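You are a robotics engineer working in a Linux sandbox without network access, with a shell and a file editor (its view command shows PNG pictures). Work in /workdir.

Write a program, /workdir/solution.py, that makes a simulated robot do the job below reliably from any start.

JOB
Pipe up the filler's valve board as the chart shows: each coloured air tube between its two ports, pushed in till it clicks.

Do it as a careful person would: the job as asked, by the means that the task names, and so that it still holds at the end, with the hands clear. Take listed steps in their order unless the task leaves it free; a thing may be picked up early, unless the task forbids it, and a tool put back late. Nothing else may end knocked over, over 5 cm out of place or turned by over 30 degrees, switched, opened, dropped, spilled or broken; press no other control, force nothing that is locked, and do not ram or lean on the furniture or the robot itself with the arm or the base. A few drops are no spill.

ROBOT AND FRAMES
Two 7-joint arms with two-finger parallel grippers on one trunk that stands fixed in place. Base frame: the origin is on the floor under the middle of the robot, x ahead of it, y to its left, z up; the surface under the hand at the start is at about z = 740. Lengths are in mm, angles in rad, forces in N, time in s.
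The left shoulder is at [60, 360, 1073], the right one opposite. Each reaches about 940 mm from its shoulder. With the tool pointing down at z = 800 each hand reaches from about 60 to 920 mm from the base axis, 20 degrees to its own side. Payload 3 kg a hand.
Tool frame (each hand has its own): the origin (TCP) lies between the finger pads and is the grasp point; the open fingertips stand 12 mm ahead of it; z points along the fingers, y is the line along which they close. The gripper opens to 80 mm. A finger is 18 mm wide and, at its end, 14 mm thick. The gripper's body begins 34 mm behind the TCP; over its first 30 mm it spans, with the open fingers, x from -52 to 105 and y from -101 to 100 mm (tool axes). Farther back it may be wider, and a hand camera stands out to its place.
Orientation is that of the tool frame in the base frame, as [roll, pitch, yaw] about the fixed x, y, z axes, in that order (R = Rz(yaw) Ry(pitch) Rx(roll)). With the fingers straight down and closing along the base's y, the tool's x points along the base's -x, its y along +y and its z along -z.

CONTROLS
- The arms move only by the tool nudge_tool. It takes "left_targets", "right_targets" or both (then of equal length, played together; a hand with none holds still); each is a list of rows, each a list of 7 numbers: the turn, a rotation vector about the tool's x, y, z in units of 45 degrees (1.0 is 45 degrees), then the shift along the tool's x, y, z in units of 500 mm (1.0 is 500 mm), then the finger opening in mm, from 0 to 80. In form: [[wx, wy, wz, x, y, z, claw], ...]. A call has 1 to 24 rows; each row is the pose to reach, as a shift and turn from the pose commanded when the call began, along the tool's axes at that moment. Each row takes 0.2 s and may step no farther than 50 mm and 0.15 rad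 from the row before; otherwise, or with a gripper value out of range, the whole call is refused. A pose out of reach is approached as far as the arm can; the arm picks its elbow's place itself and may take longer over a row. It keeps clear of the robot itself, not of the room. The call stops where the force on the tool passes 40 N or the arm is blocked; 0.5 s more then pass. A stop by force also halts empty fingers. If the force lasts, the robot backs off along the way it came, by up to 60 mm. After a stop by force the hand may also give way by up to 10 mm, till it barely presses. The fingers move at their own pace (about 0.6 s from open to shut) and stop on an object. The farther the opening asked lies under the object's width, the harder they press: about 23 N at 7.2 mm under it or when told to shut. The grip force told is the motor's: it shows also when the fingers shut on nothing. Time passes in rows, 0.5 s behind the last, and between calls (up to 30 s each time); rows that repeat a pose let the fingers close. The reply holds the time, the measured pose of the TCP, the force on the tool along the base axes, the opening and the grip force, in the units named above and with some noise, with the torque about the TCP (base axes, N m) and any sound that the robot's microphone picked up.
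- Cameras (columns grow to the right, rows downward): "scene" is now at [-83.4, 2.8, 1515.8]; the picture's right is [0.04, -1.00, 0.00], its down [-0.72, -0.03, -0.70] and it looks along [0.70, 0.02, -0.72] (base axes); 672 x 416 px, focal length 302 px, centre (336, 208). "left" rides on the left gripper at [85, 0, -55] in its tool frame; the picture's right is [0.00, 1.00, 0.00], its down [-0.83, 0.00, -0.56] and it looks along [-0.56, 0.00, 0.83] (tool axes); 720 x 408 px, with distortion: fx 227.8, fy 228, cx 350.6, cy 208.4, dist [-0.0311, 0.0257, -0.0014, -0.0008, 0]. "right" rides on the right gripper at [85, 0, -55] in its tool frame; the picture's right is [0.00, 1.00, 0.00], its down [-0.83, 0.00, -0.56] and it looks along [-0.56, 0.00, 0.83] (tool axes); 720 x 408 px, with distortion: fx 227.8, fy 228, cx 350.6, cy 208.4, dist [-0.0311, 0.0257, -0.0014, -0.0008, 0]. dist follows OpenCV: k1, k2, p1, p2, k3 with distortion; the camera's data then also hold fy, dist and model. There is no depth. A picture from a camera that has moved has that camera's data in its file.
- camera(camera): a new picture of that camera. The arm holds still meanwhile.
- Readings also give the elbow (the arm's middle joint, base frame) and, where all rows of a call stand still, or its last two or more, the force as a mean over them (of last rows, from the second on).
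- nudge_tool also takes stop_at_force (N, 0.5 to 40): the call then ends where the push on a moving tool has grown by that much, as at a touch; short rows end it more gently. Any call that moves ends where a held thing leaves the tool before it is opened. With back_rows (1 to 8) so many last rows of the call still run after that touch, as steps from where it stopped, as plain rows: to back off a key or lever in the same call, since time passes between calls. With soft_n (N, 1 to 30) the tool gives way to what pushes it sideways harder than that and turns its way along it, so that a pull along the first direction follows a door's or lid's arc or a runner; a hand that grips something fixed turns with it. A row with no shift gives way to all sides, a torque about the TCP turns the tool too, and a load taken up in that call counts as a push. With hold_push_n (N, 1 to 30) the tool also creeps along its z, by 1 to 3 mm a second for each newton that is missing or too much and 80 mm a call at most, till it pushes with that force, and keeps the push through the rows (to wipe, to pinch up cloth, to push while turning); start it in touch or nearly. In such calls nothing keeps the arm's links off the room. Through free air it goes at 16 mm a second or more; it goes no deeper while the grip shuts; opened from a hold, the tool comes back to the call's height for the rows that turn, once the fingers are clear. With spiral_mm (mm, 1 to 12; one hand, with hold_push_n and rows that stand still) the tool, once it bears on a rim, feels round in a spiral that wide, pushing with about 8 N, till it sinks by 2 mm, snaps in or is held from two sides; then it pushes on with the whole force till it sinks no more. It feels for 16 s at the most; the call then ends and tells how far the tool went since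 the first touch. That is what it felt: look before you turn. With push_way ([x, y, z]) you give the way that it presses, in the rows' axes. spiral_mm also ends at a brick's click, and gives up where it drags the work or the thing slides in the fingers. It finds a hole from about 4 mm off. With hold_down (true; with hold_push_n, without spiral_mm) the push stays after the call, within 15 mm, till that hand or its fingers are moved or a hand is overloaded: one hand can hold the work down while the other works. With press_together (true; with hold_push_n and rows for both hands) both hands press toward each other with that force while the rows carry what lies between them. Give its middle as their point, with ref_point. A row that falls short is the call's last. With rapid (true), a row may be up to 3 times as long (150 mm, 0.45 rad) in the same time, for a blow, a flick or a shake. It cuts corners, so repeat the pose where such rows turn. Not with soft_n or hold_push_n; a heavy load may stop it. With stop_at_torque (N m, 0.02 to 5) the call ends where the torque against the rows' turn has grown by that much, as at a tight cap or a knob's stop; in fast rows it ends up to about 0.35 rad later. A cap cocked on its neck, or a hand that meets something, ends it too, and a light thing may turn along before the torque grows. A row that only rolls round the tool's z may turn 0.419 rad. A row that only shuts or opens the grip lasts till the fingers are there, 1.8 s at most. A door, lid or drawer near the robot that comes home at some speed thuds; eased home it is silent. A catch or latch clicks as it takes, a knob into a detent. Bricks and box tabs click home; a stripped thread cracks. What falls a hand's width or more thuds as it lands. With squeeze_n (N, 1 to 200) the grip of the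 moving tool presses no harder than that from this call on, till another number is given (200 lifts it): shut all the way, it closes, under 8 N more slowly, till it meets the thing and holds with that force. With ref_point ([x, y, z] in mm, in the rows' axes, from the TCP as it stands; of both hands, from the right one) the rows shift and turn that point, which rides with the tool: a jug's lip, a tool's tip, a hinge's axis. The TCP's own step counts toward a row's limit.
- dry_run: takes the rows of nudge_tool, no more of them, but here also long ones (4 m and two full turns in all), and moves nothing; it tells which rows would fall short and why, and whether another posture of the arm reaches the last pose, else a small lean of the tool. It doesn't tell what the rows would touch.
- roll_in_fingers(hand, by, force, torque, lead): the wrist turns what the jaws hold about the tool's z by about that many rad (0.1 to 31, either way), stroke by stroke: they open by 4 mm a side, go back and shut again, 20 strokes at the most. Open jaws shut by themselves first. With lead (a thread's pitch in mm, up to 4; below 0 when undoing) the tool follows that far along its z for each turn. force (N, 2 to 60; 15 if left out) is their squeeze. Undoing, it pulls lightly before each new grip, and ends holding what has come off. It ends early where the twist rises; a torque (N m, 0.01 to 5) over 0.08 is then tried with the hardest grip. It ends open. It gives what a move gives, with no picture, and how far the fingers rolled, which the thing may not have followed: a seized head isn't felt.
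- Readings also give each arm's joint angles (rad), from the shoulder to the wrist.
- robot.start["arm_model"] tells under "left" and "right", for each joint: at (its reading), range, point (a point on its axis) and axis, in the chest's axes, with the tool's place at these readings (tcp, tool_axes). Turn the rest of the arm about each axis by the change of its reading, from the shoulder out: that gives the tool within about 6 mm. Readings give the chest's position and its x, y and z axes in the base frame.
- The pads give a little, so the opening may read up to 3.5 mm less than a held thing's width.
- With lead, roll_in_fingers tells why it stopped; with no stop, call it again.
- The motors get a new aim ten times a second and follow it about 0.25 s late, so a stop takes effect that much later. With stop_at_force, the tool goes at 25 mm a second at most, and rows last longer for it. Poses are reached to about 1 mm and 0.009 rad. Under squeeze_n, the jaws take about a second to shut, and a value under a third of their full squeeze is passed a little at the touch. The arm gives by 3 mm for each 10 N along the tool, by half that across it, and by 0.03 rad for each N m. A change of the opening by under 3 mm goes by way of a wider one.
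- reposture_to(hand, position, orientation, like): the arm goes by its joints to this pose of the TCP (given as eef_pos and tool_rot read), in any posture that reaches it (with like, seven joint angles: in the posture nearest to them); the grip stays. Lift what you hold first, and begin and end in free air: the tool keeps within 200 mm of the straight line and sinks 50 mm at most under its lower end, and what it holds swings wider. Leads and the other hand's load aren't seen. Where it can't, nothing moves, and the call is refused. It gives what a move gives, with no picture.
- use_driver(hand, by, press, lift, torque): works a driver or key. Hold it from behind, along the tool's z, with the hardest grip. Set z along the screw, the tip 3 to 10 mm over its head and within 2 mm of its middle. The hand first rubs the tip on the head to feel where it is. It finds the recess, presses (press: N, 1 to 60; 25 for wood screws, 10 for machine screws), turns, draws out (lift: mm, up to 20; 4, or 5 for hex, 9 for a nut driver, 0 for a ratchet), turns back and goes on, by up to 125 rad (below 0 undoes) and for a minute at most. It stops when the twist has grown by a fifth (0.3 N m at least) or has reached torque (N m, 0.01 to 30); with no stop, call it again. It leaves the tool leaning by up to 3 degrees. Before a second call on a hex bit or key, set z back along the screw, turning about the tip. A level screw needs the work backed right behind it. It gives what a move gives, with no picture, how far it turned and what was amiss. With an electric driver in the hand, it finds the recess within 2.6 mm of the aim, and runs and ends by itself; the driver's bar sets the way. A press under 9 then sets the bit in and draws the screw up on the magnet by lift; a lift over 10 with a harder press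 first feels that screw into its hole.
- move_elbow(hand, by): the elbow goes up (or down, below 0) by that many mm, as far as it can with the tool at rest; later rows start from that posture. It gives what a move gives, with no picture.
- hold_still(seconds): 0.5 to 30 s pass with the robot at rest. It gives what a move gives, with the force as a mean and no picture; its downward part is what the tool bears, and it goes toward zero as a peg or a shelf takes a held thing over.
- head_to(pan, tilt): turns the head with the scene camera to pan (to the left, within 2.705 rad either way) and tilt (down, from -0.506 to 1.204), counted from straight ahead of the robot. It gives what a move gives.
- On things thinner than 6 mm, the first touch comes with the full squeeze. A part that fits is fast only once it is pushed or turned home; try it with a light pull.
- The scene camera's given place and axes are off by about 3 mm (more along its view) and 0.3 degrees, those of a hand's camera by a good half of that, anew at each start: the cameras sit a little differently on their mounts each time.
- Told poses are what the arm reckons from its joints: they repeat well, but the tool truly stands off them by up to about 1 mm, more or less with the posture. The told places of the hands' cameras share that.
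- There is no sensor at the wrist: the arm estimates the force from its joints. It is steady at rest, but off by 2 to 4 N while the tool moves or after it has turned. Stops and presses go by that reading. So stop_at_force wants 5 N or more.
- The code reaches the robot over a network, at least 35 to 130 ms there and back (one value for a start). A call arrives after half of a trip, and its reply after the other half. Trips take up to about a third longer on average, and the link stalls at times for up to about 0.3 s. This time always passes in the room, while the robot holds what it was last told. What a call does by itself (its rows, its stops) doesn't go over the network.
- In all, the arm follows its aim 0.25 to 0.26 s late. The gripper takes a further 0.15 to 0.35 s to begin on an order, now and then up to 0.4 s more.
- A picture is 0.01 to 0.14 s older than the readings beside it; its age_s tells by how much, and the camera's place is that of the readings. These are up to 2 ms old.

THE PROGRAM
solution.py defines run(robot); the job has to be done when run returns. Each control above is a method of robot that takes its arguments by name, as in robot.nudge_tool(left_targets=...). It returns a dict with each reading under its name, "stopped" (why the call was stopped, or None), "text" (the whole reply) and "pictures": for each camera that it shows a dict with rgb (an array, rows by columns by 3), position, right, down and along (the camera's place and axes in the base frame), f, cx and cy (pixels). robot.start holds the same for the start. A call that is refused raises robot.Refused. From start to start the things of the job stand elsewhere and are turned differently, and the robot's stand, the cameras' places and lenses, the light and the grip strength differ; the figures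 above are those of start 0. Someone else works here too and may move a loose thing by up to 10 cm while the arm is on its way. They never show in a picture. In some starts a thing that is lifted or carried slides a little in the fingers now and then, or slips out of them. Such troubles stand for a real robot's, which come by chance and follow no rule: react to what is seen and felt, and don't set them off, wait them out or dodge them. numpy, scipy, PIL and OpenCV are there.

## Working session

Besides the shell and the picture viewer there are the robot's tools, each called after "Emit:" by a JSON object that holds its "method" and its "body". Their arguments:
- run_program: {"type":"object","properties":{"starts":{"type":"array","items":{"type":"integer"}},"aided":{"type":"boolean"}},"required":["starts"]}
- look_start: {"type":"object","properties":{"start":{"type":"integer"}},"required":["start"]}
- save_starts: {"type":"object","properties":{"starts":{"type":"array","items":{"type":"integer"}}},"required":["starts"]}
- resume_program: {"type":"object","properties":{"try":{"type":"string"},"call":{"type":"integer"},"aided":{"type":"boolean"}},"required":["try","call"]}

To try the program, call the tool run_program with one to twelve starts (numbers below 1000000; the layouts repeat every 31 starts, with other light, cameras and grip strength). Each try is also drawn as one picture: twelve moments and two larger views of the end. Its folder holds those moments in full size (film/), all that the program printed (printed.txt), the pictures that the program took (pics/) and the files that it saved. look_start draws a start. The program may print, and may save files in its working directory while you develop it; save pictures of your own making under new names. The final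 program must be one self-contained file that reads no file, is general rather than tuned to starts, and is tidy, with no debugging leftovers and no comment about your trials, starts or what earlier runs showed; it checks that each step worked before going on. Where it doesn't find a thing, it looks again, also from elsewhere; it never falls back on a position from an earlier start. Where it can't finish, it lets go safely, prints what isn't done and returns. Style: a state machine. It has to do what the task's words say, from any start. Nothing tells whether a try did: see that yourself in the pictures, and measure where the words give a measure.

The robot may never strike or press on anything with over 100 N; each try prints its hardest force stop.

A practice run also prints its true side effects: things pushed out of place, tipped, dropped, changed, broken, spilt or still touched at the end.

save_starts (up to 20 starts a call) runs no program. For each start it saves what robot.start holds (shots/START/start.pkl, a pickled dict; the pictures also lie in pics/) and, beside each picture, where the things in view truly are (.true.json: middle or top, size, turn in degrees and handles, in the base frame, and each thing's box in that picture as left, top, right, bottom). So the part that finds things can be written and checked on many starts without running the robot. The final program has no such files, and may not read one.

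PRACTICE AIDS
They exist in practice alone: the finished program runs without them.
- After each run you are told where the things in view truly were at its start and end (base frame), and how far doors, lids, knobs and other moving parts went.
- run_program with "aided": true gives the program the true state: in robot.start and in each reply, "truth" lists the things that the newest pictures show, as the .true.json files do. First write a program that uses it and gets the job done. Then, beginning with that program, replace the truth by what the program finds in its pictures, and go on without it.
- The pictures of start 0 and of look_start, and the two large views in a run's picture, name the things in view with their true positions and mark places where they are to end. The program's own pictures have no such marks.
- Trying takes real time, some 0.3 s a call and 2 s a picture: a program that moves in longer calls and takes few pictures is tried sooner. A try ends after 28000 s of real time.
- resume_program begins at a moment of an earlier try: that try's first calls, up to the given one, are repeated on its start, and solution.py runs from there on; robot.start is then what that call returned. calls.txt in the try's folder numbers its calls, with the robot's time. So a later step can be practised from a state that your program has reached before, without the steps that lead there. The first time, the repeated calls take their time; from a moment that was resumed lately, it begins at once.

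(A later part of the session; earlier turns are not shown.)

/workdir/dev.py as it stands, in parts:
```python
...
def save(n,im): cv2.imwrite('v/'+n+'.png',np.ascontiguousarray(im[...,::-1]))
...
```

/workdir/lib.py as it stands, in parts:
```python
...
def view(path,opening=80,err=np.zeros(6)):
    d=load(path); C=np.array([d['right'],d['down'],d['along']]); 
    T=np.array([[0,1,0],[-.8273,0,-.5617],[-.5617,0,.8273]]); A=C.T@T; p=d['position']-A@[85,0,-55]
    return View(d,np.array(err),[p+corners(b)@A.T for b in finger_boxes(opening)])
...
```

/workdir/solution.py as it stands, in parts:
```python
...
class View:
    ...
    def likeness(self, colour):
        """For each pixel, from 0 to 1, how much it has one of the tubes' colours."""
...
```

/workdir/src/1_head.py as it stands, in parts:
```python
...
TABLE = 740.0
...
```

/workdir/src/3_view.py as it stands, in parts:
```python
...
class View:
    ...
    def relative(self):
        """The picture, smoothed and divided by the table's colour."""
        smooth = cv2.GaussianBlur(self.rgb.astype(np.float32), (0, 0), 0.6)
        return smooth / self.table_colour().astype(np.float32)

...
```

```bash
cd /workdir && cat src/4_survey.py; cat lib.py draw.py t.py dev.py m.py
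```

```text
class Survey:
    """A map of the table before the board, one cell to the mm, made from several views."""

    CORNER = np.array([-540, -460])
    SHAPE = (660, 1040)
    CLUTTER_HEIGHT = 150

    def __init__(self, board, chart, views):
        self.board, self.views = board, views
        cells = np.moveaxis(np.indices(self.SHAPE), 0, -1)
        self.x, self.y = np.moveaxis(cells + self.CORNER, -1, 0)
        self.in_ports = self.find_in_ports(chart)
        self.solids = [*BLOCKS, *[np.array([[-40, PORTS[port] - 9, 30], [0, PORTS[port] + 9, 48]])
                                  for port in self.in_ports]]
        self.source, layers = self.stitch(self.to_base(cells, 5.0))
        self.bare = (self.source >= 0) & (layers.pop("unlike table") < 0.5)
        self.right_edge, self.left_edge = self.free_strip()
        inside = (self.y > self.right_edge + 3) & (self.y < self.left_edge - 3) & (self.x < 45)
        self.masks = {colour: without_specks((layer > 0.45) & inside) for colour, layer in layers.items()}
        self.thick = {colour: cv2.morphologyEx(mask, cv2.MORPH_OPEN, disc(5))
                      for colour, mask in self.masks.items()}
        self.plugs = {colour: self.find_lying(colour) for colour in COLOURS}

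    def to_base(self, cells, height):
        flat = np.asarray(cells) + self.CORNER
        return self.board.to_base(np.concatenate([flat, np.full_like(flat[..., :1], height, float)], -1))

    def lookup(self, layer, points):
        cells = np.round(self.board.to_local(points)[..., :2] - self.CORNER).astype(int)
        cells = np.clip(cells, 0, np.subtract(self.SHAPE, 1))
        return layer[cells[..., 0], cells[..., 1]]

    def find_in_ports(self, chart):
        found = {}
        for colour, ports in chart.items():
            for port in ports:
                seat = self.board.seat(port)
                around = (seat + corners([[-16, -9, 0], [16, 9, 0]]) @ self.board.axes)[None]
                clear = [view for view in self.views if view.sample(view.beside_hand, around).min() > 0.5]
                view = min(clear or self.views, key=lambda view: np.linalg.norm(view.position - seat))
                plug = fit_plug(view, Plug(colour, seat, self.board.heading), (5, 2, 0, 0, 0))
                if plug.score > 0.25 and tail_evidence(view, plug)[0] > 0.25:
                    found[port] = plug
        return found

    def stitch(self, points):
        """For each cell, the nearest view that shows it, and what that view shows there."""
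        solids = [self.board.to_base(corners(box)) for box in self.solids]
        nearest, source = np.full(self.SHAPE, np.inf), np.full(self.SHAPE, -1)
        layers = {name: np.zeros(self.SHAPE, np.float32) for name in (*COLOURS, "unlike table")}
        for index, view in enumerate(self.views):
            pixels = view.project(points).astype(np.float32)
            distance = np.linalg.norm(points - view.position, axis=-1)
            coarseness = distance ** 3 / (view.position[2] - TABLE) ** 2
            shown = cv2.remap(view.visible(solids), pixels, None, cv2.INTER_LINEAR) > 0.9
            better = shown & (coarseness < nearest)
            nearest[better], source[better] = coarseness[better], index
            images = {colour: view.likeness(colour) for colour in COLOURS}
            images["unlike table"] = np.float32((view.tones[1] > 0.14) | (view.relative[..., 1] < 0.45))
            for name, image in images.items():
                layers[name][better] = cv2.remap(image, pixels, None, cv2.INTER_LINEAR)[better]
        return source, layers

    def free_strip(self):
        """How far to the right and to the left the table is free of other things."""
        other = np.uint8((self.source >= 0) & ~self.bare & (self.x > -420) & (self.x < 0))
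        other = cv2.morphologyEx(other, cv2.MORPH_OPEN, np.ones((20, 5)))
        taken = self.y[0, other.sum(axis=0) > 130]
        return (max(taken[taken < PORTS["D"] - 60], default=self.y.min()),
                min(taken[taken > PORTS["R"] + 60], default=self.y.max()))

    def find_lying(self, colour):
        _, _, stats, middles = cv2.connectedComponentsWithStats(self.thick[colour])
        plugs = []
        for area, middle in zip(stats[1:, 4], middles[1:]):
            spot = self.to_base(middle[::-1], SLEEVE_RADIUS)
            plug = lying_plug(self.views[self.lookup(self.source, spot)], colour, spot) if area > 120 else None
            if plug and all(np.linalg.norm(plug.centre - other.centre) > 12 for other in plugs):
                plugs.append(plug)
        return sorted(plugs, key=lambda plug: -plug.score)[:2 - len(self.ends_in(colour))]

    def ends_in(self, colour):
        return [port for port, plug in self.in_ports.items() if plug.colour == colour]

    def tube_points(self, colour):
        """Points along a tube's thin part, about 10 mm apart, each with the tube's heading there."""
        thin = self.masks[colour] & ~cv2.dilate(self.thick[colour], disc(12))
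        cells = np.argwhere(without_specks(thin))
        _, firsts = np.unique(cells // 10, axis=0, return_index=True)
        points = []
        for cell in cells[firsts]:
            near = cells[np.linalg.norm(cells - cell, axis=1) < 13]
            if len(near) > 70:
                sizes, ways = np.linalg.eigh(np.cov(near.T))
                point = self.to_base(near.mean(axis=0), TUBE_RADIUS)
                if sizes[1] > 5 * sizes[0] and all(np.linalg.norm(point - p) > 6 for p, _ in points):
                    points.append((point, heading_of(ways[:, 1]) + self.board.heading))
        return points

    def reach_from_board(self, colour):
        """How far the farthest part of a tube lies from the board."""
        depths = -self.x[self.masks[colour] > 0]
        return np.percentile(depths, 90) if len(depths) else np.inf

    @cached_property
    def fixed_heights(self):
        """The height of all that the hand must not touch, with a margin."""
        heights = np.float32(np.maximum(self.x - CHART_FOOT, 0) * 4)
        heights[(self.y < self.right_edge) | (self.y > self.left_edge)] = self.CLUTTER_HEIGHT
        for low, high in self.solids:
            (x0, y0), (x1, y1) = low[:2] - self.CORNER, high[:2] - self.CORNER + 1
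            heights[x0:x1, y0:y1] = np.maximum(heights[x0:x1, y0:y1], high[2] + 3)
        return cv2.dilate(heights, disc(3))

    @cached_property
    def heights(self):
        """The same, with the tubes and their plugs."""
        heights = self.fixed_heights
        for colour in COLOURS:
            tube = 20 if len(self.ends_in(colour)) == 2 else 2 * TUBE_RADIUS - 1
            heights = np.maximum(heights, np.maximum(self.masks[colour] * tube,
                                                     self.thick[colour] * 2 * SLEEVE_RADIUS))
        return heights

    @cached_property
    def fitted_tubes(self):
        """Where the tubes lie that have both ends in."""
        masks = [self.masks[colour] for colour in COLOURS if len(self.ends_in(colour)) == 2]
        return sum(masks, np.zeros(self.SHAPE, np.uint8))

    def has_room(self, pose, opening, heights=None):
        """Whether the hand can come straight down to a pose."""
        points = pose.position + hand_points(opening) @ pose.axes.T
        below = self.lookup(self.heights if heights is None else heights, points)
        return not np.any((below > 0) & (below > points[:, 2] - TABLE))

    def clearance(self, colour):
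        """For each cell, the distance to the nearest thing other than this tube."""
        free = (self.fixed_heights == 0) & (self.x > -480)
        for other in COLOURS:
            if other != colour:
                free &= self.masks[other] == 0
        return cv2.distanceTransform(np.uint8(free), cv2.DIST_L2, 3)


def without_specks(mask):
    """A mask with its pinholes shut and without its short pieces."""
    mask = cv2.morphologyEx(np.uint8(mask), cv2.MORPH_CLOSE, disc(1))
    _, labels, stats, _ = cv2.connectedComponentsWithStats(mask)
    keep = (np.hypot(stats[:, 2], stats[:, 3]) > 24) & (stats[:, 4] > 90)
    keep[0] = False
    return np.uint8(keep[labels])


import glob,pickle,types,json,sys,os
from dev import *
exec(''.join(open(f).read() for f in sorted(glob.glob('/workdir/src/*.py'))))
def fake(i=0):
    return types.SimpleNamespace(start=pickle.load(open(f'/workdir/shots/{i}/start.pkl','rb')))
def view(path,opening=80,err=np.zeros(6)):
    d=load(path); C=np.array([d['right'],d['down'],d['along']]); 
    T=np.array([[0,1,0],[-.8273,0,-.5617],[-.5617,0,.8273]]); A=C.T@T; p=d['position']-A@[85,0,-55]
    return View(d,np.array(err),[p+corners(b)@A.T for b in finger_boxes(opening)])
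PAL={'blue':(0,90,255),'orange':(255,70,0),'yellow':(230,200,0),'green':(0,170,0),'black':(0,0,0)}
def paint(maps):
    o=np.full(next(iter(maps.values())).shape+(3,),255.)
    for c,m in maps.items(): o=o*(1-m[...,None])+m[...,None]*np.array(PAL[c])
    return o.astype(np.uint8)
exec(open('/workdir/draw.py').read())
def draw_survey(s,move=None):
    P={'blue':(0,90,255),'orange':(255,70,0),'yellow':(230,200,0),'green':(0,170,0),'black':(0,0,0)}
    o=np.full(s.SHAPE+(3,),255,np.uint8); o[s.source<0]=(255,225,255); o[s.fixed_heights>0]=(190,190,190)
    for c,m in s.masks.items(): o[m>0]=P[c]
    px=lambda p:tuple(int(round(v)) for v in (s.board.to_local(p)[:2]-s.CORNER)[::-1])
    for p in [q for l in s.plugs.values() for q in l]+list(s.in_ports.values()):
        cv2.circle(o,px(p.centre),18,P[p.colour],2); cv2.arrowedLine(o,px(p.centre),px(p.centre+45*level(p.heading)),(255,0,255),2)
    if move:
        for q in move.pose.position+hand_points(move.opening)@move.pose.axes.T:
            if q[2]<move.pose.position[2]: cv2.circle(o,px(q),1,(255,0,0))
        if move.goal: cv2.arrowedLine(o,px(move.pose.position),px(move.goal.position),(255,0,0),2)
    return np.ascontiguousarray(o[::-1,::-1][50:,30:-100])
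from lib import *
import time
ims=[]
for s,y in ((25,-44),(7,-44.4),(11,-44.5),(30,-94)):
    b=Board(np.array([759.2,y,740]),0); F=sorted(glob.glob(f'runs/006_start{s}/pics/*.png'))
    V=[view(f) for f in F[3:]]
    ch=read_chart(V[1],b); print(ch)
    V=[v for v in V if abs(v.position[2]-1023)<5]
    t=time.time(); S=Survey(b,{'blue':'R1','orange':'A3','yellow':'B2','green':'4D','black':'5C'},V); print(time.time()-t,S.right_edge,S.left_edge,S.in_ports)
    print([(c[:3],p.centre[:2].round().tolist(),round(p.heading),round(float(p.score),2)) for c in COLOURS for p in S.plugs[c]])
    J=Job(fake(s)); J.board=b; J.survey=S; J.chart={'blue':'R1','orange':'A3','yellow':'B2','green':'4D','black':'5C'}; J.planner=Planner(J.arms,J.chart,S,[])
    t=time.time(); st,m=next((a,m) for a,m in J.possible_moves() if m); print(time.time()-t,st.__name__,m.arm.name,m.colour,m.pose,m.port)
    ims.append(cv2.resize(draw_survey(S,m),None,fx=.7,fy=.7,interpolation=cv2.INTER_AREA))
save('a',np.vstack([np.hstack(ims[:2]),np.hstack(ims[2:])]))
import cv2, json, numpy as np, glob
np.set_printoptions(precision=2,suppress=True,linewidth=160)
def load(path):
    path=path.replace('.png','')
    d=json.load(open(path+'.json')); d['rgb']=cv2.imread(path+'.png')[...,::-1].copy(); return d
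class Cam:
    def __init__(s,d):
        if isinstance(d,str): d=load(d)
        s.rgb=d['rgb']; s.p=np.array(d['position'],float); s.R=np.array([d['right'],d['down'],d['along']],float)
        s.K=np.array([[d['f'],0,d['cx']],[0,d.get('fy',d['f']),d['cy']],[0,0,1.]]); s.dist=np.array(d.get('dist',[0]*5),float)
    def rays(s,uv):
        n=cv2.undistortPoints(np.array(uv,float).reshape(-1,1,2),s.K,s.dist).reshape(-1,2)
        r=np.c_[n,np.ones(len(n))]@s.R
        return r/np.linalg.norm(r,axis=1)[:,None]
    def plane(s,uv,ax,val):
        r=s.rays(uv); return s.p+r*((val-s.p[ax])/r[:,ax])[:,None]
    def proj(s,P):
        c=(np.array(P,float).reshape(-1,3)-s.p)@s.R.T
        return cv2.projectPoints(c,np.zeros(3),np.zeros(3),s.K,s.dist)[0].reshape(-1,2)
    def ortho(s,o,u,v,w,h):
        X,Y=np.meshgrid(np.arange(w),np.arange(h))
        P=np.array(o)+X[...,None]*np.array(u)+Y[...,None]*np.array(v)
        m=s.proj(P).reshape(h,w,2).astype(np.float32)
        return cv2.remap(s.rgb,m[...,0],m[...,1],cv2.INTER_CUBIC)
def tri(obs):
    A=0;b=0
    for c,uv in obs:
        r=c.rays(uv)[0]; M=np.eye(3)-np.outer(r,r); A=A+M; b=b+M@c.p
    P=np.linalg.solve(A,b)
    return P,[np.round(c.proj(P)[0]-uv,1) for c,uv in obs]
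def save(n,im): cv2.imwrite('v/'+n+'.png',np.ascontiguousarray(im[...,::-1]))
def grid(im,step,x0,dx,y0,dy):
    im=im.copy(); o=im.copy()
    for i,x in enumerate(range(0,im.shape[1],step)):
        cv2.line(o,(x,0),(x,im.shape[0]),(255,0,255),1); cv2.putText(im,str(x0+i*dx),(x,10),0,.35,(255,0,0))
    for i,y in enumerate(range(0,im.shape[0],step)):
        cv2.line(o,(0,y),(im.shape[1],y),(255,0,255),1); cv2.putText(im,str(y0+i*dy),(0,y),0,.35,(255,0,0))
    return cv2.addWeighted(im,.8,o,.2,0)
import sys,cv2,glob,numpy as np
d=sys.argv[1]
if not d.startswith('runs'): d=sorted(glob.glob('runs/'+d+'*'))[-1]
cols=int(sys.argv[2]); sc=float(sys.argv[3]); crop=None
a=sys.argv[4:]
if a[0].startswith('c'): crop=list(map(int,a[0][1:].split(','))); a=a[1:]
ims=[]
for x in a:
    f=glob.glob(d+'/pics/%03d_*.png'%int(x))[0] if x.isdigit() else glob.glob(d+'/'+x)[0]
    im=cv2.imread(f)
    if crop: im=im[crop[1]:crop[3],crop[0]:crop[2]]
    im=cv2.resize(im,None,fx=sc,fy=sc,interpolation=cv2.INTER_CUBIC if sc>1 else cv2.INTER_AREA)
    if ims: im=cv2.resize(im,ims[0].shape[1::-1])
    cv2.putText(im,x,(3,14),0,.5,(0,0,255),1); ims.append(im)
while len(ims)%cols: ims.append(ims[0]*0)
cv2.imwrite('v/a.png',np.vstack([np.hstack(ims[i:i+cols]) for i in range(0,len(ims),cols)]))
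```

```bash
cd /workdir && cat src/5_job.py
```

```text
@dataclass
class Move:
    """What a hand is to do next with a tube: where it comes down, and where it goes from there."""
    arm: Arm
    colour: str
    pose: Pose
    opening: float
    port: str = None
    goal: Pose = None


class Planner:
    """Chooses the next move from a survey."""

    def __init__(self, arms, chart, survey, tried):
        self.arms, self.chart, self.survey, self.tried = arms, chart, survey, tried
        self.board = survey.board

    def repeats(self, pose):
        """How often a hand came down about here before."""
        return sum(np.linalg.norm(pose.position - spot) < 15 for spot in self.tried)

    def stretch(self, arm, position):
        return np.linalg.norm((position - arm.chest - arm.model["point"][0])[:2])

    def reaches(self, arm, pose):
        """Whether an arm can work at a pose, with its wrist clear of the things beside the strip."""
        joints = arm.posture(pose)
        if joints is None or arm.posture(pose.at_height(TRAVEL_HEIGHT)) is None:
            return False
        _, y, z = self.board.to_local(arm.forward(joints)[3])
        return z > 175 or y > self.survey.right_edge + 110

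    def windings(self, arm, heading):
        """The ways in which an arm's wrist might be wound to a heading."""
        middle = 105 * arm.side
        nearest = wrapped(heading, middle)
        return [h for h in (nearest, nearest - 360, nearest + 360) if abs(h - middle) < 195]

    def seat_pose(self, port):
        return grip_pose(self.board.seat(port), self.board.heading)

    def closing_arm(self, colour, port):
        """The arm that bends a tube into a plain bow when its last end goes into this port."""
        return self.arms[self.chart[colour].index(port)]

    def other_port(self, colour, port):
        return next(other for other in self.chart[colour] if other != port)

    def grip_opening(self, pose):
        return next((width for width in (32, 27, 23, 38) if self.survey.has_room(pose, width)), None)

    def regrip(self, port):
        """Takes hold of a plug that sits in its port."""
        plug = self.survey.in_ports[port]
        short = np.clip((self.board.seat(port) - plug.centre) @ self.board.axes[0], 1, 7)
        pose = self.seat_pose(port).shifted(-short * self.board.axes[0])
        arm = min(self.arms, key=lambda arm: self.stretch(arm, pose.position))
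        return Move(arm, plug.colour, pose, 24, port)

    def pick(self, colour):
        """Takes a lying plug to a port."""
        ends_in, options = self.survey.ends_in(colour), []
        for plug, port, arm in product(self.survey.plugs[colour], self.chart[colour], self.arms):
            other = self.other_port(colour, port)
            visits = [(arm, self.seat_pose(port))]
            if not ends_in:
                headings = self.windings(arm, plug.heading)
                visits.append((self.closing_arm(colour, other), self.seat_pose(other)))
            elif ends_in == [other] and arm is self.closing_arm(colour, port):
                chord = wrapped(heading_of(plug.centre - self.board.port(other)), 180 * arm.side)
                headings = [wrapped(plug.heading, chord)]
            else:
                continue
            for heading in headings:
                pose = grip_pose(plug.centre, heading)
                opening = self.grip_opening(pose)
                if opening and all(self.reaches(*visit) for visit in [*visits, (arm, pose)]):
                    cost = (max(self.stretch(hand, at.position) for hand, at in visits)
                            + 0.5 * abs(heading - 105 * arm.side) + 5 * abs(opening - 32)
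                            + 200 * self.repeats(pose))
                    if self.repeats(pose) < 2:
                        options.append((cost, Move(arm, colour, pose, opening, port)))
        return min(options, key=lambda option: option[0], default=(0, None))[1]

    def landing(self, colour, port, shares=(0.92, 0.8)):
        """A free spot for the loose plug of a tube whose other end is in this port."""
        side = self.closing_arm(colour, self.other_port(colour, port)).side
        clearance, options = self.survey.clearance(colour), []
        for share, angle in product(shares, np.arange(-35, 56, 2.5)):
            way = level(self.board.heading + 180 - side * angle)
            spot = self.board.seat(port) + share * TUBE_LENGTHS[colour] * way
            room = self.survey.lookup(clearance, spot + np.outer([-15, 0, 15], way)).min()
            x, y, _ = self.board.to_local(spot)
            beside = min(y - self.survey.right_edge, self.survey.left_edge - y)
            score = (min(room, 60) - 0.2 * abs(angle - 15) + 80 * share
                     - max(0, 130 - beside) - max(0, -400 - x))
            options.append((score, np.array([*spot[:2], TABLE + SLEEVE_RADIUS])))
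        return max(options, key=lambda option: option[0])[1]

    def free_spot(self, colour):
        """A roomy spot in the middle of the table."""
        survey = self.survey
        score = np.minimum(survey.clearance(colour), 80) - 0.2 * np.hypot(survey.x + 320, survey.y - 30)
        return survey.to_base(np.unravel_index(score.argmax(), score.shape), SLEEVE_RADIUS)

    def shift(self, colour):
        """Pinches a tube, near a plug if it can, and lays it down in the open."""
        ends_in, plugs = self.survey.ends_in(colour), self.survey.plugs[colour]
        spot = self.landing(colour, ends_in[0], (0.85, 0.75, 0.65)) if ends_in else self.free_spot(colour)
        options = []
        for point, heading in self.survey.tube_points(colour):
            plug = min(plugs, key=lambda plug: np.linalg.norm(plug.centre - point), default=None)
            to_plug = np.linalg.norm(plug.centre - point) if plug else 200
            anchor = self.board.seat(ends_in[0]) if ends_in else point
            place = spot - unit(spot - anchor) * (to_plug if ends_in else 0)
            if ends_in and np.linalg.norm(point - anchor) < 150:
                continue
            for arm, turn in product(self.arms, (0, 180)):
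                pose = Pose(point, self.windings(arm, heading + turn)[0], 0.0).at_height(TABLE + 12)
                cost = (abs(to_plug - 50) + 0.3 * abs(pose.heading - 105 * arm.side)
                        + 0.3 * self.stretch(arm, point) + 150 * self.repeats(pose))
                goal = replace(pose, position=place).at_height(TABLE + 15)
                options.append((cost, Move(arm, colour, pose, 20, goal=goal)))
        for _, move in sorted(options, key=lambda option: option[0]):
            if (self.survey.has_room(move.pose, move.opening) and self.reaches(move.arm, move.pose)
                    and self.reaches(move.arm, move.goal)):
                return move
        return None

    def rake(self, colour):
        """Sets the shut fingers behind a tube and draws it away from the board."""
        options = []
        for point, along in self.survey.tube_points(colour):
            to_plug = min((np.linalg.norm(plug.centre - point) for plug in self.survey.plugs[colour]),
                          default=80)
            x, y, _ = self.board.to_local(point)
            for turn, behind, tilt in product((0, 30, -30, 70, -70), (14, 9, 22, 34), (25, 38)):
                heading = self.board.heading + turn
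                pose = fingertip_pose(point + behind * level(heading), heading, tilt, 1.0)
                askew = abs(wrapped(2 * (along - heading - 90))) / 2
                if askew < 45 and to_plug > 45:
                    cost = (0.5 * abs(to_plug - 80) + abs(turn) + 2 * abs(behind - 14) + tilt
                            + 0.5 * askew + 100 * self.repeats(pose))
                    options.append((cost, pose, behind, np.clip(190 + x, 70, 190)))
        for _, pose, behind, wanted in sorted(options, key=lambda option: option[0]):
            if self.survey.has_room(pose, 0):
                goal = self.rake_end(pose, behind + wanted)
                if np.linalg.norm(goal.position - pose.position) > behind + 55:
                    for arm in sorted(self.arms, key=lambda arm: self.stretch(arm, pose.position)):
                        if self.reaches(arm, pose) and self.reaches(arm, goal):
                            return Move(arm, colour, pose, 0, goal=goal)
        return None

    def rake_end(self, start, wanted):
        """Where a stroke ends: short of the board, the strip's edges and the fitted tubes."""
        edge, back = start.position + start.axes @ [-9, 0, 12], -level(start.heading)
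        sweep = np.array([a * back + b * start.axes[:, 1] for a in range(0, 24, 2) for b in (-16, 0, 16)])
        end = start
        for length in np.arange(10, wanted + 1, 10):
            spot = edge + length * back
            pose = fingertip_pose(spot, start.heading, max(start.tilt - length / 10, 15), 1.0)
            if (self.survey.lookup(self.survey.fitted_tubes, spot + sweep).any()
                    or not self.survey.has_room(pose, 0, self.survey.fixed_heights)
                    or self.board.to_local(spot)[0] < -420):
                break
            end = pose
        return end


class Job:
    """The state machine. Each state is a method that returns the next one, or None at the end."""

    MOST_MOVES = 60

    def __init__(self, robot):
        self.robot = robot
        self.arms = [Arm(robot, "left"), Arm(robot, "right")]
        self.board = self.chart = self.survey = self.planner = self.move = None
        self.clicked = set()
        self.tried = []
        self.vain_looks = 0
        self.troubles = 0

    def run(self):
        state = self.locate_board
        while state:
            try:
                state = state()
            except (Trouble, self.robot.Refused) as trouble:
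                print(f"{state.__name__}: {trouble}")
                self.troubles += 1
                state = self.recover
        self.report()

    def use(self, arm):
        """Makes this the working arm and gets the other one out of its way."""
        for other in self.arms:
            if other is not arm:
                self.arm = other
                other.park()
        self.arm = arm
        return arm

    def locate_board(self):
        for index, x, y in ((0, 590, 0), (1, 590, -80), (0, 520, 150), (1, 500, -200), (0, 650, 60)):
            arm = self.use(self.arms[index])
            arm.rise()
            arm.travel(Pose(np.array([x, y, TABLE + 200]), 180.0 * arm.side, -12.0))
            self.board = find_board(arm.look())
            if self.board:
                return self.measure_ports
        print("The valve board was not found.")
        return self.finish

    def measure_ports(self):
        """Looks at the ports from near by, with each camera upright and upside down."""
        sightings = []
        for arm, (outer, inner) in zip(self.arms, ((230, 70), (-150, -20))):
            self.use(arm)
            shift = 12 * self.troubles
            for x, z, heading, tilt, lanes in ((-80, 110, 180, -15, (outer, inner)),
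                                               (-115, 90, 0, 27, (inner, outer))):
                poses = [self.board.pose(x - shift, y, z + shift, heading * arm.side, tilt) for y in lanes]
                poses = [pose for pose in poses if arm.posture(pose) is not None]
                arm.rise()
                for pose in poses[:1]:
                    arm.travel(replace(pose.at_height(TRAVEL_HEIGHT), tilt=tilt / 2))
                for pose in poses:
                    arm.travel(pose, slack=20)
                    view = arm.look()
                    near = [name for name, y in PORTS.items()
                            if abs(y - self.board.to_local(pose.position)[1]) < 150]
                    rings = [(name, find_ring(view, self.board, name)) for name in near]
                    sightings += [(arm.name, view, *ring) for ring in rings if ring[1] is not None]
        if min(sum(sighting[0] == arm.name for sighting in sightings) for arm in self.arms) < 5:
            raise Trouble("too few ports showed")
        self.board, errors = fit_board(self.board, sightings)
        for arm in self.arms:
            arm.mount_error = errors[arm.name]
        return self.study_chart

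    def study_chart(self):
        for index, x, y, z in ((1, -110, 40, 200), (0, -90, 80, 180), (1, -160, 20, 230), (0, -130, 60, 250)):
            arm = self.use(self.arms[index])
            arm.rise()
            arm.travel(self.board.pose(x, y, z, 180 * arm.side, -35))
            self.chart = read_chart(arm.look(), self.board)
            if self.chart:
                return self.survey_table
        print("The chart could not be read.")
        return self.finish

    def survey_table(self):
        """Looks the table over with both hands; after a look in vain, from other places."""
        dx, dy, dz = ((0, 0, 0), (35, -45, -20), (-25, 40, 20))[self.vain_looks % 3]
        views = []
        for arm in sorted(self.arms, key=lambda arm: arm is not self.arm):
            rows = (-98, -340) if not views else (-340, -98)
            self.arm = arm
            arm.rise()
            if arm.opening < 80:
                arm.grip(80)
            for x in rows:
                arm.travel(self.board.pose(x + dx, 50 + (170 + dy) * arm.side, 200 + dz, 180 * arm.side, 12))
                views.append(arm.look())
        self.survey = Survey(self.board, self.chart, views)
        self.clicked &= set(self.survey.in_ports)
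        return self.choose

    def choose(self):
        """Finishes a begun tube first, then takes the tubes from the board outward."""
        survey = self.survey
        if len(self.clicked) == len(PORTS) or len(self.tried) >= self.MOST_MOVES:
            return self.finish
        self.planner = Planner(self.arms, self.chart, survey, self.tried)
        for state, self.move in self.possible_moves():
            if self.move:
                self.tried.append(self.move.pose.position)
                self.vain_looks = 0
                self.use(self.move.arm)
                return state
        self.vain_looks += 1
        return self.survey_table if self.vain_looks < 4 else self.finish

    def possible_moves(self):
        survey, planner = self.survey, self.planner
        for port in survey.in_ports:
            if port not in self.clicked and planner.repeats(planner.regrip(port).pose) < 3:
                yield self.regrip, planner.regrip(port)
        waiting = [colour for colour in COLOURS if len(survey.ends_in(colour)) < 2]
        waiting.sort(key=lambda colour: (-len(survey.ends_in(colour)), survey.reach_from_board(colour)))
        for colour in waiting:
            yield self.pick_up, planner.pick(colour)
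            if survey.reach_from_board(colour) < 130:
                yield self.rake, planner.rake(colour)
            yield self.shift, planner.shift(colour)
            yield self.rake, planner.rake(colour)

    def hover(self, pose, height):
        """Brings the working hand over a pose."""
        arm = self.arm
        arm.rise()
        arm.travel(pose.at_height(TRAVEL_HEIGHT))
        arm.travel(pose.shifted(height * UP), slack=5)

    def come_down(self, pose):
        """Lowers the hand onto a pose, feeling its way over the last part."""
        arm = self.arm
        arm.glide(pose.at_height(arm.pose.position[2]))
        arm.glide(pose.shifted(25 * UP), step=20)
        arm.try_glide(pose, step=5, rest=1, stop_at_force=9)
        if np.linalg.norm(arm.read("eef_pos") - pose.position) > 3:
            raise Trouble("something is under the hand")

    def rake(self):
        arm, move = self.arm, self.move
        arm.grip(0)
        self.hover(move.pose, 70)
        self.come_down(move.pose)
        arm.try_glide(move.goal, step=8, stop_at_force=10)
        arm.glide(arm.pose.shifted(8 * level(arm.pose.heading) + 4 * UP))
        return self.survey_table

    def shift(self):
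        arm, move = self.arm, self.move
        arm.grip(move.opening)
        self.hover(move.pose, 70)
        self.come_down(move.pose)
        if arm.grip(0) < 1.5:
            raise Trouble(f"the fingers missed the {move.colour} tube")
        arm.glide(move.pose.shifted(60 * UP), step=15)
        arm.glide(move.goal.shifted(60 * UP), step=15, stop_at_force=10)
        return self.put_down

    def pick_up(self):
        """Looks at the plug from just above, takes it and checks the grip."""
        arm, move = self.arm, self.move
        pose = move.pose
        self.hover(pose, 70)
        view = arm.look()
        survey = Survey(self.board, self.chart, [*self.survey.views, view])
        poses = [grip_pose(plug.centre, wrapped(plug.heading, pose.heading))
                 for plug in survey.plugs[move.colour]]
        pose = min(poses, key=lambda near: np.linalg.norm(near.position - pose.position), default=None)
        if (pose is None or np.linalg.norm(pose.position - move.pose.position) > 15
                or abs(pose.heading - move.pose.heading) > 25):
            raise Trouble(f"the {move.colour} plug is not where it was")
        opening = Planner(self.arms, self.chart, survey, self.tried).grip_opening(pose)
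        if opening is None:
            raise Trouble(f"there is no room for the hand at the {move.colour} plug")
        arm.grip(opening)
        self.come_down(pose)
        if not 12 < arm.grip(0) < 15.5:
            raise Trouble(f"the fingers did not shut on the {move.colour} plug alone")
        arm.glide(pose.shifted(45 * UP), step=12)
        self.held_plug()
        return self.bend_round if self.survey.ends_in(move.colour) else self.lay_out

    def held_plug(self):
        """Measures how the plug sits in the fingers."""
        arm, colour = self.arm, self.move.colour
        pose = arm.pose
        centre = arm.read("eef_pos") + GRIP_BEHIND * level(pose.heading) - GRIP_ABOVE * UP
        self.check_grip()
        plug = fit_plug(arm.look(), Plug(colour, centre, pose.heading), (8, 1, 4, 0, 12), 0.03)
        if plug.score < (0.2 if colour == "black" else 0.4):
            raise Trouble(f"the {colour} plug does not show in the fingers")
        return plug

    def check_grip(self):
        if self.arm.read("grip_width") < 10:
            raise Trouble(f"the {self.move.colour} plug slipped out")

    def carry(self, goal):
        self.arm.travel(goal, slack=25)
        self.check_grip()

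    def approach_pose(self):
        return self.planner.seat_pose(self.move.port).shifted(-50 * self.board.axes[0] + 40 * UP)

    def lay_out(self):
        """Lifts the tube clear of the others and lays it from a free spot to the port."""
        arm, move = self.arm, self.move
        length = TUBE_LENGTHS[move.colour]
        spot = self.planner.landing(move.colour, move.port)
        approach = self.approach_pose()
        heading = heading_of(approach.position - spot)
        top = Pose(spot + 70 * level(heading) + (length + 30) * UP, heading, GRIP_TILT)
        if arm.posture(top) is None:
            top.heading = self.board.heading + 20 * arm.side
        arm.rise()
        self.carry(replace(arm.pose.toward(top, 0.7).at_height(top.position[2] - 20),
                           heading=(3 * arm.pose.heading + 105 * arm.side) / 4, tilt=0.0))
        self.carry(top)
        self.carry(top.shifted(25 * level(heading) - 70 * UP))
        self.carry(approach)
        return self.aim

    def bend_round(self):
        """Brings the second plug round in a bow, on the side away from the first."""
        arm, move = self.arm, self.move
        first = PORTS[self.planner.other_port(move.colour, move.port)]
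        aside = max(110, 0.8 * abs(PORTS[move.port] - first))
        bow = self.board.pose(-0.56 * TUBE_LENGTHS[move.colour], first + arm.side * aside, 100,
                              90 * arm.side, GRIP_TILT)
        if arm.side * (arm.pose.heading - bow.heading) > 0:
            self.carry(bow)
        self.carry(self.approach_pose().shifted(-25 * self.board.axes[0] - 10 * arm.side * self.board.axes[1]))
        arm.glide(self.approach_pose())
        return self.aim

    def aim(self):
        """Sets the stem, as it sits in the fingers, just before its port."""
        arm, seat = self.arm, self.board.seat(self.move.port)
        inward = self.board.axes[0]
        plug = self.held_plug()
        offset = arm.measured_axes().T @ (plug.centre - arm.read("eef_pos"))
        pose = Pose(seat, self.board.heading, GRIP_TILT - np.clip(plug.pitch, -10, 10))
        ahead = pose.axes @ offset @ inward
        if not 0 < ahead < 12 or abs(plug.pitch) > 14:
            raise Trouble(f"the {plug.colour} plug has slid in the fingers")
        pose = pose.shifted(-pose.axes @ offset)
        arm.glide(pose.shifted(-24 * inward), step=15)
        arm.glide(pose.shifted(-12 * inward), step=6, rest=1)
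        self.move.goal = pose
        return self.push_home

    def regrip(self):
        arm, move = self.arm, self.move
        arm.grip(move.opening)
        self.hover(move.pose, 50)
        self.come_down(move.pose)
        arm.grip(0)
        self.check_grip()
        move.goal = self.planner.seat_pose(move.port)
        return self.push_home

    def push_home(self):
        """Pushes till the click, then tries the plug with a light pull."""
        arm, move, inward = self.arm, self.move, self.board.axes[0]
        for force in (18, 26):
            arm.try_glide(arm.pose, rest=2, hold_push_n=force, spiral_mm=5,
                          push_way=(arm.axes.T @ inward).tolist())
            heard = "snap" in arm.reply["text"] or "click" in arm.reply["text"]
            if heard or (move.goal.position - arm.pose.position) @ inward > 6:
                break
        pushed = arm.pose
        arm.glide(pushed.shifted(-6 * inward), step=2, rest=2)
        given = (pushed.position - arm.read("eef_pos")) @ inward
        if heard and given < 4:
            self.clicked.add(move.port)
        elif given > 5:
            arm.glide(pushed.shifted(-25 * inward), step=5)
            raise Trouble(f"the {move.colour} plug did not go into port {move.port}")
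        arm.glide(pushed.shifted(-given * inward))
        arm.grip(24)
        arm.glide(arm.pose.shifted(30 * UP - 3 * inward), step=10)
        return self.survey_table

    def put_down(self):
        """Lowers what the hand holds onto the table, away from the board, and lets go."""
        arm = self.arm
        x, y, z = self.board.to_local(arm.pose.position)
        y = np.clip(y, self.survey.right_edge + 125, self.survey.left_edge - 125)
        over = replace(arm.pose, position=self.board.to_base([min(x, -200), y, max(z, 75)]))
        arm.try_glide(arm.pose.at_height(over.position[2]), step=15)
        arm.try_glide(over, step=20)
        arm.try_glide(arm.pose.at_height(TABLE + 70))
        arm.try_glide(arm.pose.at_height(TABLE + 17), step=5, stop_at_force=8)
        arm.grip(30)
        arm.try_glide(arm.pose.shifted(40 * UP), step=10)
        return self.survey_table

    def recover(self):
        """Lets go safely, lifts the hand and begins anew with a look."""
        arm = self.arm
        try:
            if arm.opening == 0 and arm.read("grip_width") > 1.5 and arm.pose.position[2] > TABLE + 25:
                self.put_down()
            elif arm.opening == 0 and arm.read("grip_width") > 1.5:
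                arm.grip(arm.read("grip_width") + 10)
            arm.rise()
        except (Trouble, self.robot.Refused) as trouble:
            print(f"recover: {trouble}")
        if self.troubles > (30 if self.chart else 4):
            return self.finish
        return self.survey_table if self.chart else self.locate_board

    def finish(self):
        for arm in sorted(self.arms, key=lambda arm: arm is not self.arm):
            try:
                arm.park()
            except (Trouble, self.robot.Refused) as trouble:
                print(f"finish: {trouble}")

    def report(self):
        if not self.chart:
            print("Not done: no tube is fitted.")
            return
        missing = [f"{colour} into port {port}" for colour, ports in self.chart.items()
                   for port in ports if port not in self.clicked]
        print("Not done: " + ", ".join(missing) if missing else "All ten plugs clicked home.")


def run(robot):
    Job(robot).run()
```

View /workdir/v/a.png

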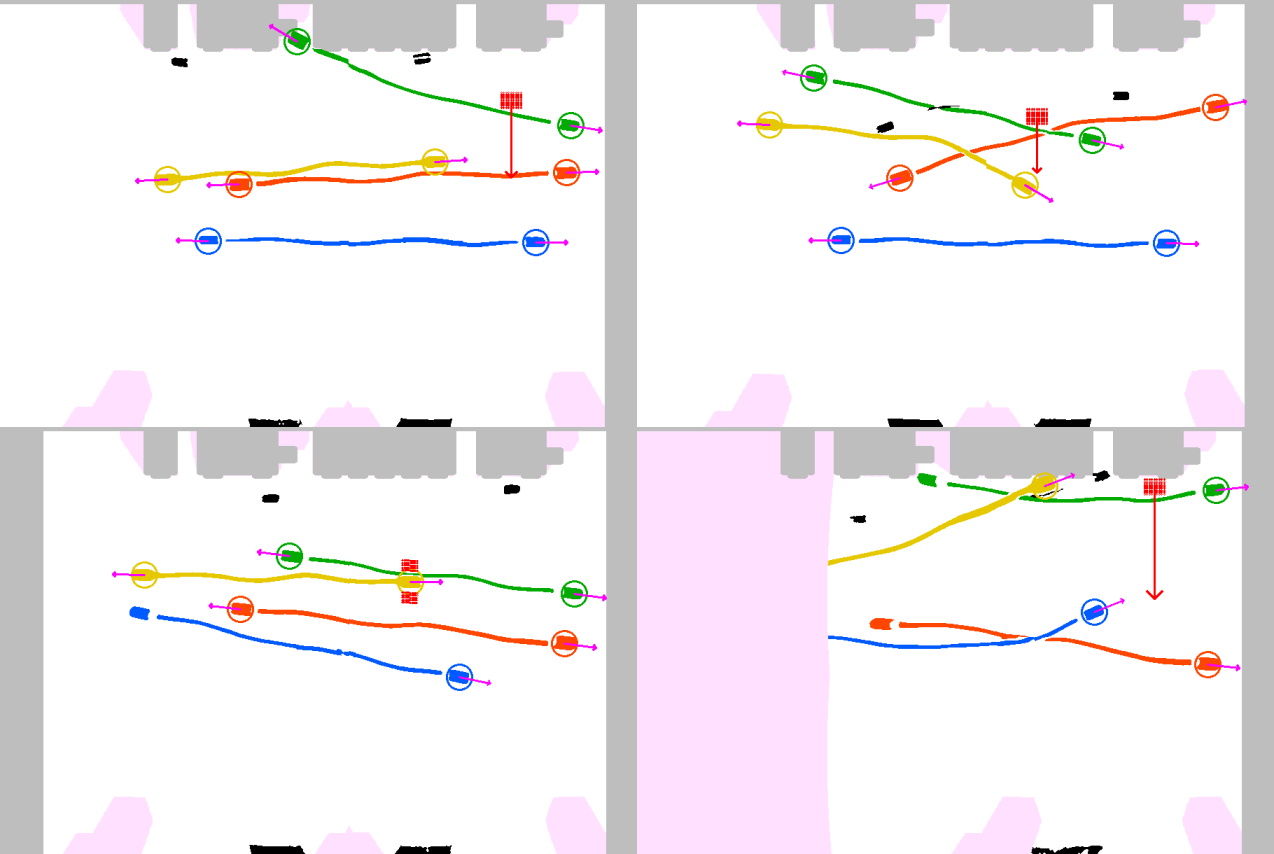

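```bash
cd /workdir && ls runs runs/006_start25 runs/006_start25/pics | head -60; cat e.py; nproc; free -g
```

```text
runs:
003_start0
004_start0
005_start0
006_start11
006_start25
006_start30
006_start7

runs/006_start25:
S.pkl
calls.txt
film
film.png
pics
printed.txt
solution.py

runs/006_start25/pics:
000_left.json
000_left.png
000_right.json
000_right.png
000_scene.json
000_scene.png
003_left.json
003_left.png
006_left.json
006_left.png
008_left.json
008_left.png
010_left.json
010_left.png
015_left.json
015_left.png
018_left.json
018_left.png
021_left.json
021_left.png
024_left.json
024_left.png
030_right.json
030_right.png
032_right.json
032_right.png
038_right.json
038_right.png
041_right.json
041_right.png
044_right.json
044_right.png
046_right.json
046_right.png
def run(robot):
    import pickle
    np.set_printoptions(precision=2,suppress=True,linewidth=200)
    L=Arm(robot,'left');R=Arm(robot,'right')
    R.park()
    L.travel(Pose(np.array([590.,0,940]),180,-12))
    b=find_board(L.look()); print(b)
    L.travel(b.pose(-190,50,230,180,-40)); L.look()
    S=[]
    for H,ys in((L,(230,40)),(R,(0,-150))):
        for y,(x,z,h,t) in [(ys[0],(-80,110,180,-15)),(ys[1],(-80,110,180,-15)),(ys[1],(-150,170,90,15)),(ys[1],(-140,80,0,35)),(ys[0],(-140,80,0,35))]:
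            H.travel(b.pose(x,y,z,h*H.side,t))
            if h==90: continue
            v=H.look(); bl=v.likeness('blue'); got=''
            for n in PORTS:
                if abs(PORTS[n]-y)<150:
                    p=find_ring(v,bl,b,n)
                    if p is not None: S.append((H.name,v,n,p)); got+=n
            print(got,end=' ')
        H.rise()
        for x,y in((-200,-130),(-200,230),(-430,230),(-430,-130)):
            try: H.travel(b.pose(x,y,190,0,34)); H.look()
            except Trouble as e: print(e,x,y)
        H.park()
    print(fit_board(b,S),R.reply['clock'])
    pickle.dump([(h,{k:x for k,x in v.picture.items() if k!='rgb'},n,p) for h,v,n,p in S],open('S.pkl','wb'))
2
               total        used        free      shared  buff/cache   available
Mem:               3           0           3           0           0           3
Swap:              0           0           0
```

```bash
cd /workdir && cat > t2.py <<'E'
from lib import *
ims=[]
for s in (25,7,11,30):
    F=sorted(glob.glob(f'runs/006_start{s}/pics/*.png'))
    V=[(f,view(f)) for f in F[3:]]
    V=[(f,v) for f,v in V if abs(v.position[2]-1023)<5]
    f,v=V[0]; print(f,v.position)
    k=v.likeness('black')
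    rel=np.clip(v.relative*200,0,255).astype(np.uint8)
    r,g,b=np.moveaxis(cv2.GaussianBlur(v.relative,(0,0),.7),-1,0)
    d=np.clip(128+(b-r)*1000,0,255).astype(np.uint8)
    ims.append(np.hstack([rel[60:260,100:520],np.dstack([d]*3)[60:260,100:520],np.dstack([np.uint8(255-k*255)]*3)[60:260,100:520]]))
save('a',np.vstack(ims))
E
python3 t2.py
```

```text
runs/006_start25/pics/021_left.png [ 599.4 -172.8 1023.9]
runs/006_start7/pics/021_left.png [ 598.6 -174.6 1024.2]
runs/006_start11/pics/022_left.png [ 600.5 -173.6 1023.3]
runs/006_start30/pics/021_left.png [ 600.2 -222.8 1023.5]
```

View /workdir/v/a.png

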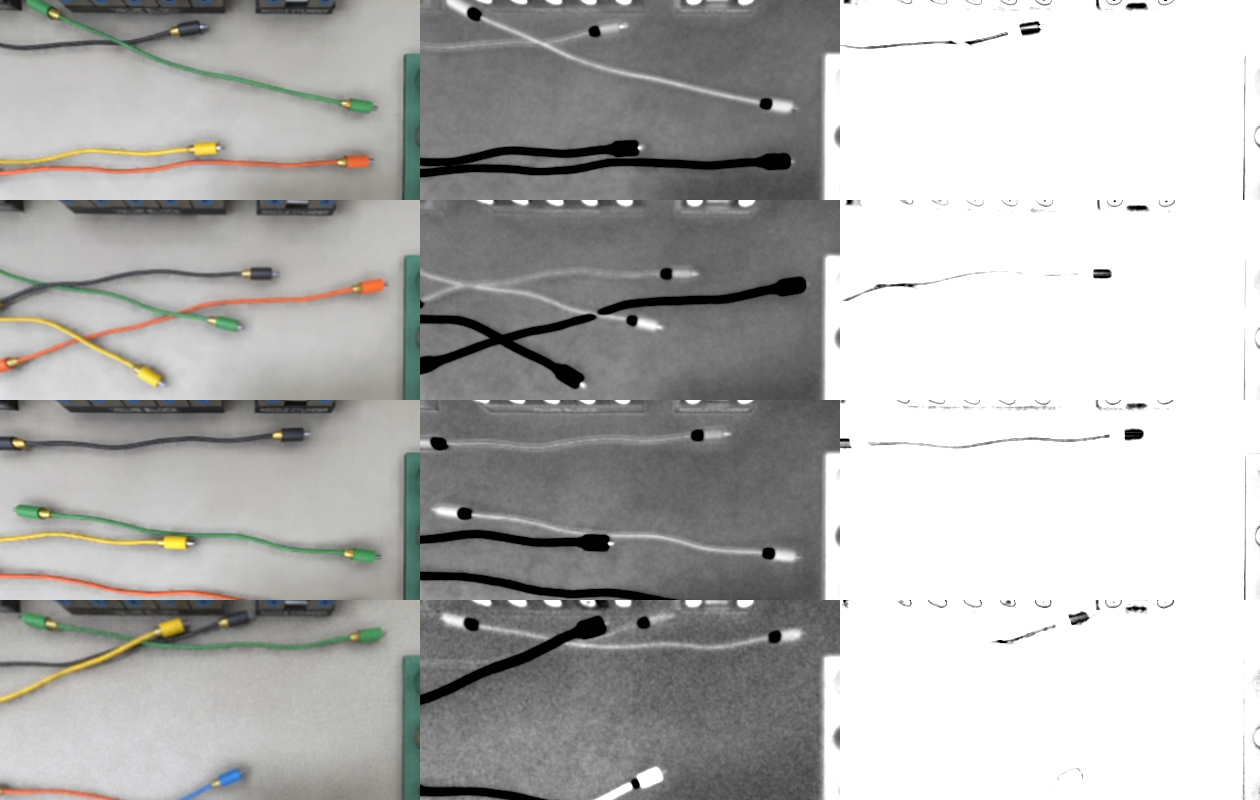

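```bash
cd /workdir && cat > t2.py <<'E'
from lib import *
ims=[]
def black(v):
    hue,sat=v.tones
    light = np.minimum(v.relative.max(axis=-1), 1.1)
    size = int(np.clip(32 * v.focal[0] / (v.position[2] - TABLE), 15, 91))
    around = cv2.morphologyEx(light, cv2.MORPH_CLOSE, np.ones((size, size)))
    dark = np.clip((0.86 - light / np.maximum(around, 0.65)) / 0.4, 0, 1)
    red, _, blue = np.moveaxis(cv2.GaussianBlur(v.relative, (0, 0), 0.7), -1, 0)
    cool=(blue - red) / np.maximum(light, 0.3)
    return dark,cool,np.clip((0.36 - sat) / 0.1, 0, 1)
for s in (25,7,11,30):
    F=sorted(glob.glob(f'runs/006_start{s}/pics/*.png'))
    V=[(f,view(f)) for f in F[3:]]
    V=[(f,v) for f,v in V if abs(v.position[2]-1023)<5]
    f,v=V[0]; print(f,v.position)
    dark,cool,ns=black(v)
    k=dark*ns*np.clip((cool+.08)/.06,0,1)
    d=cv2.applyColorMap(np.clip(128+cool*800,0,255).astype(np.uint8),cv2.COLORMAP_JET)
    ims.append(np.hstack([np.dstack([np.uint8(255-dark*ns*255)]*3)[60:260,100:520],d[60:260,100:520],np.dstack([np.uint8(255-k*255)]*3)[60:260,100:520]]))
save('a',np.vstack(ims))
E
python3 t2.py
```

```text
runs/006_start25/pics/021_left.png [ 599.4 -172.8 1023.9]
runs/006_start7/pics/021_left.png [ 598.6 -174.6 1024.2]
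runs/006_start11/pics/022_left.png [ 600.5 -173.6 1023.3]
runs/006_start30/pics/021_left.png [ 600.2 -222.8 1023.5]
```

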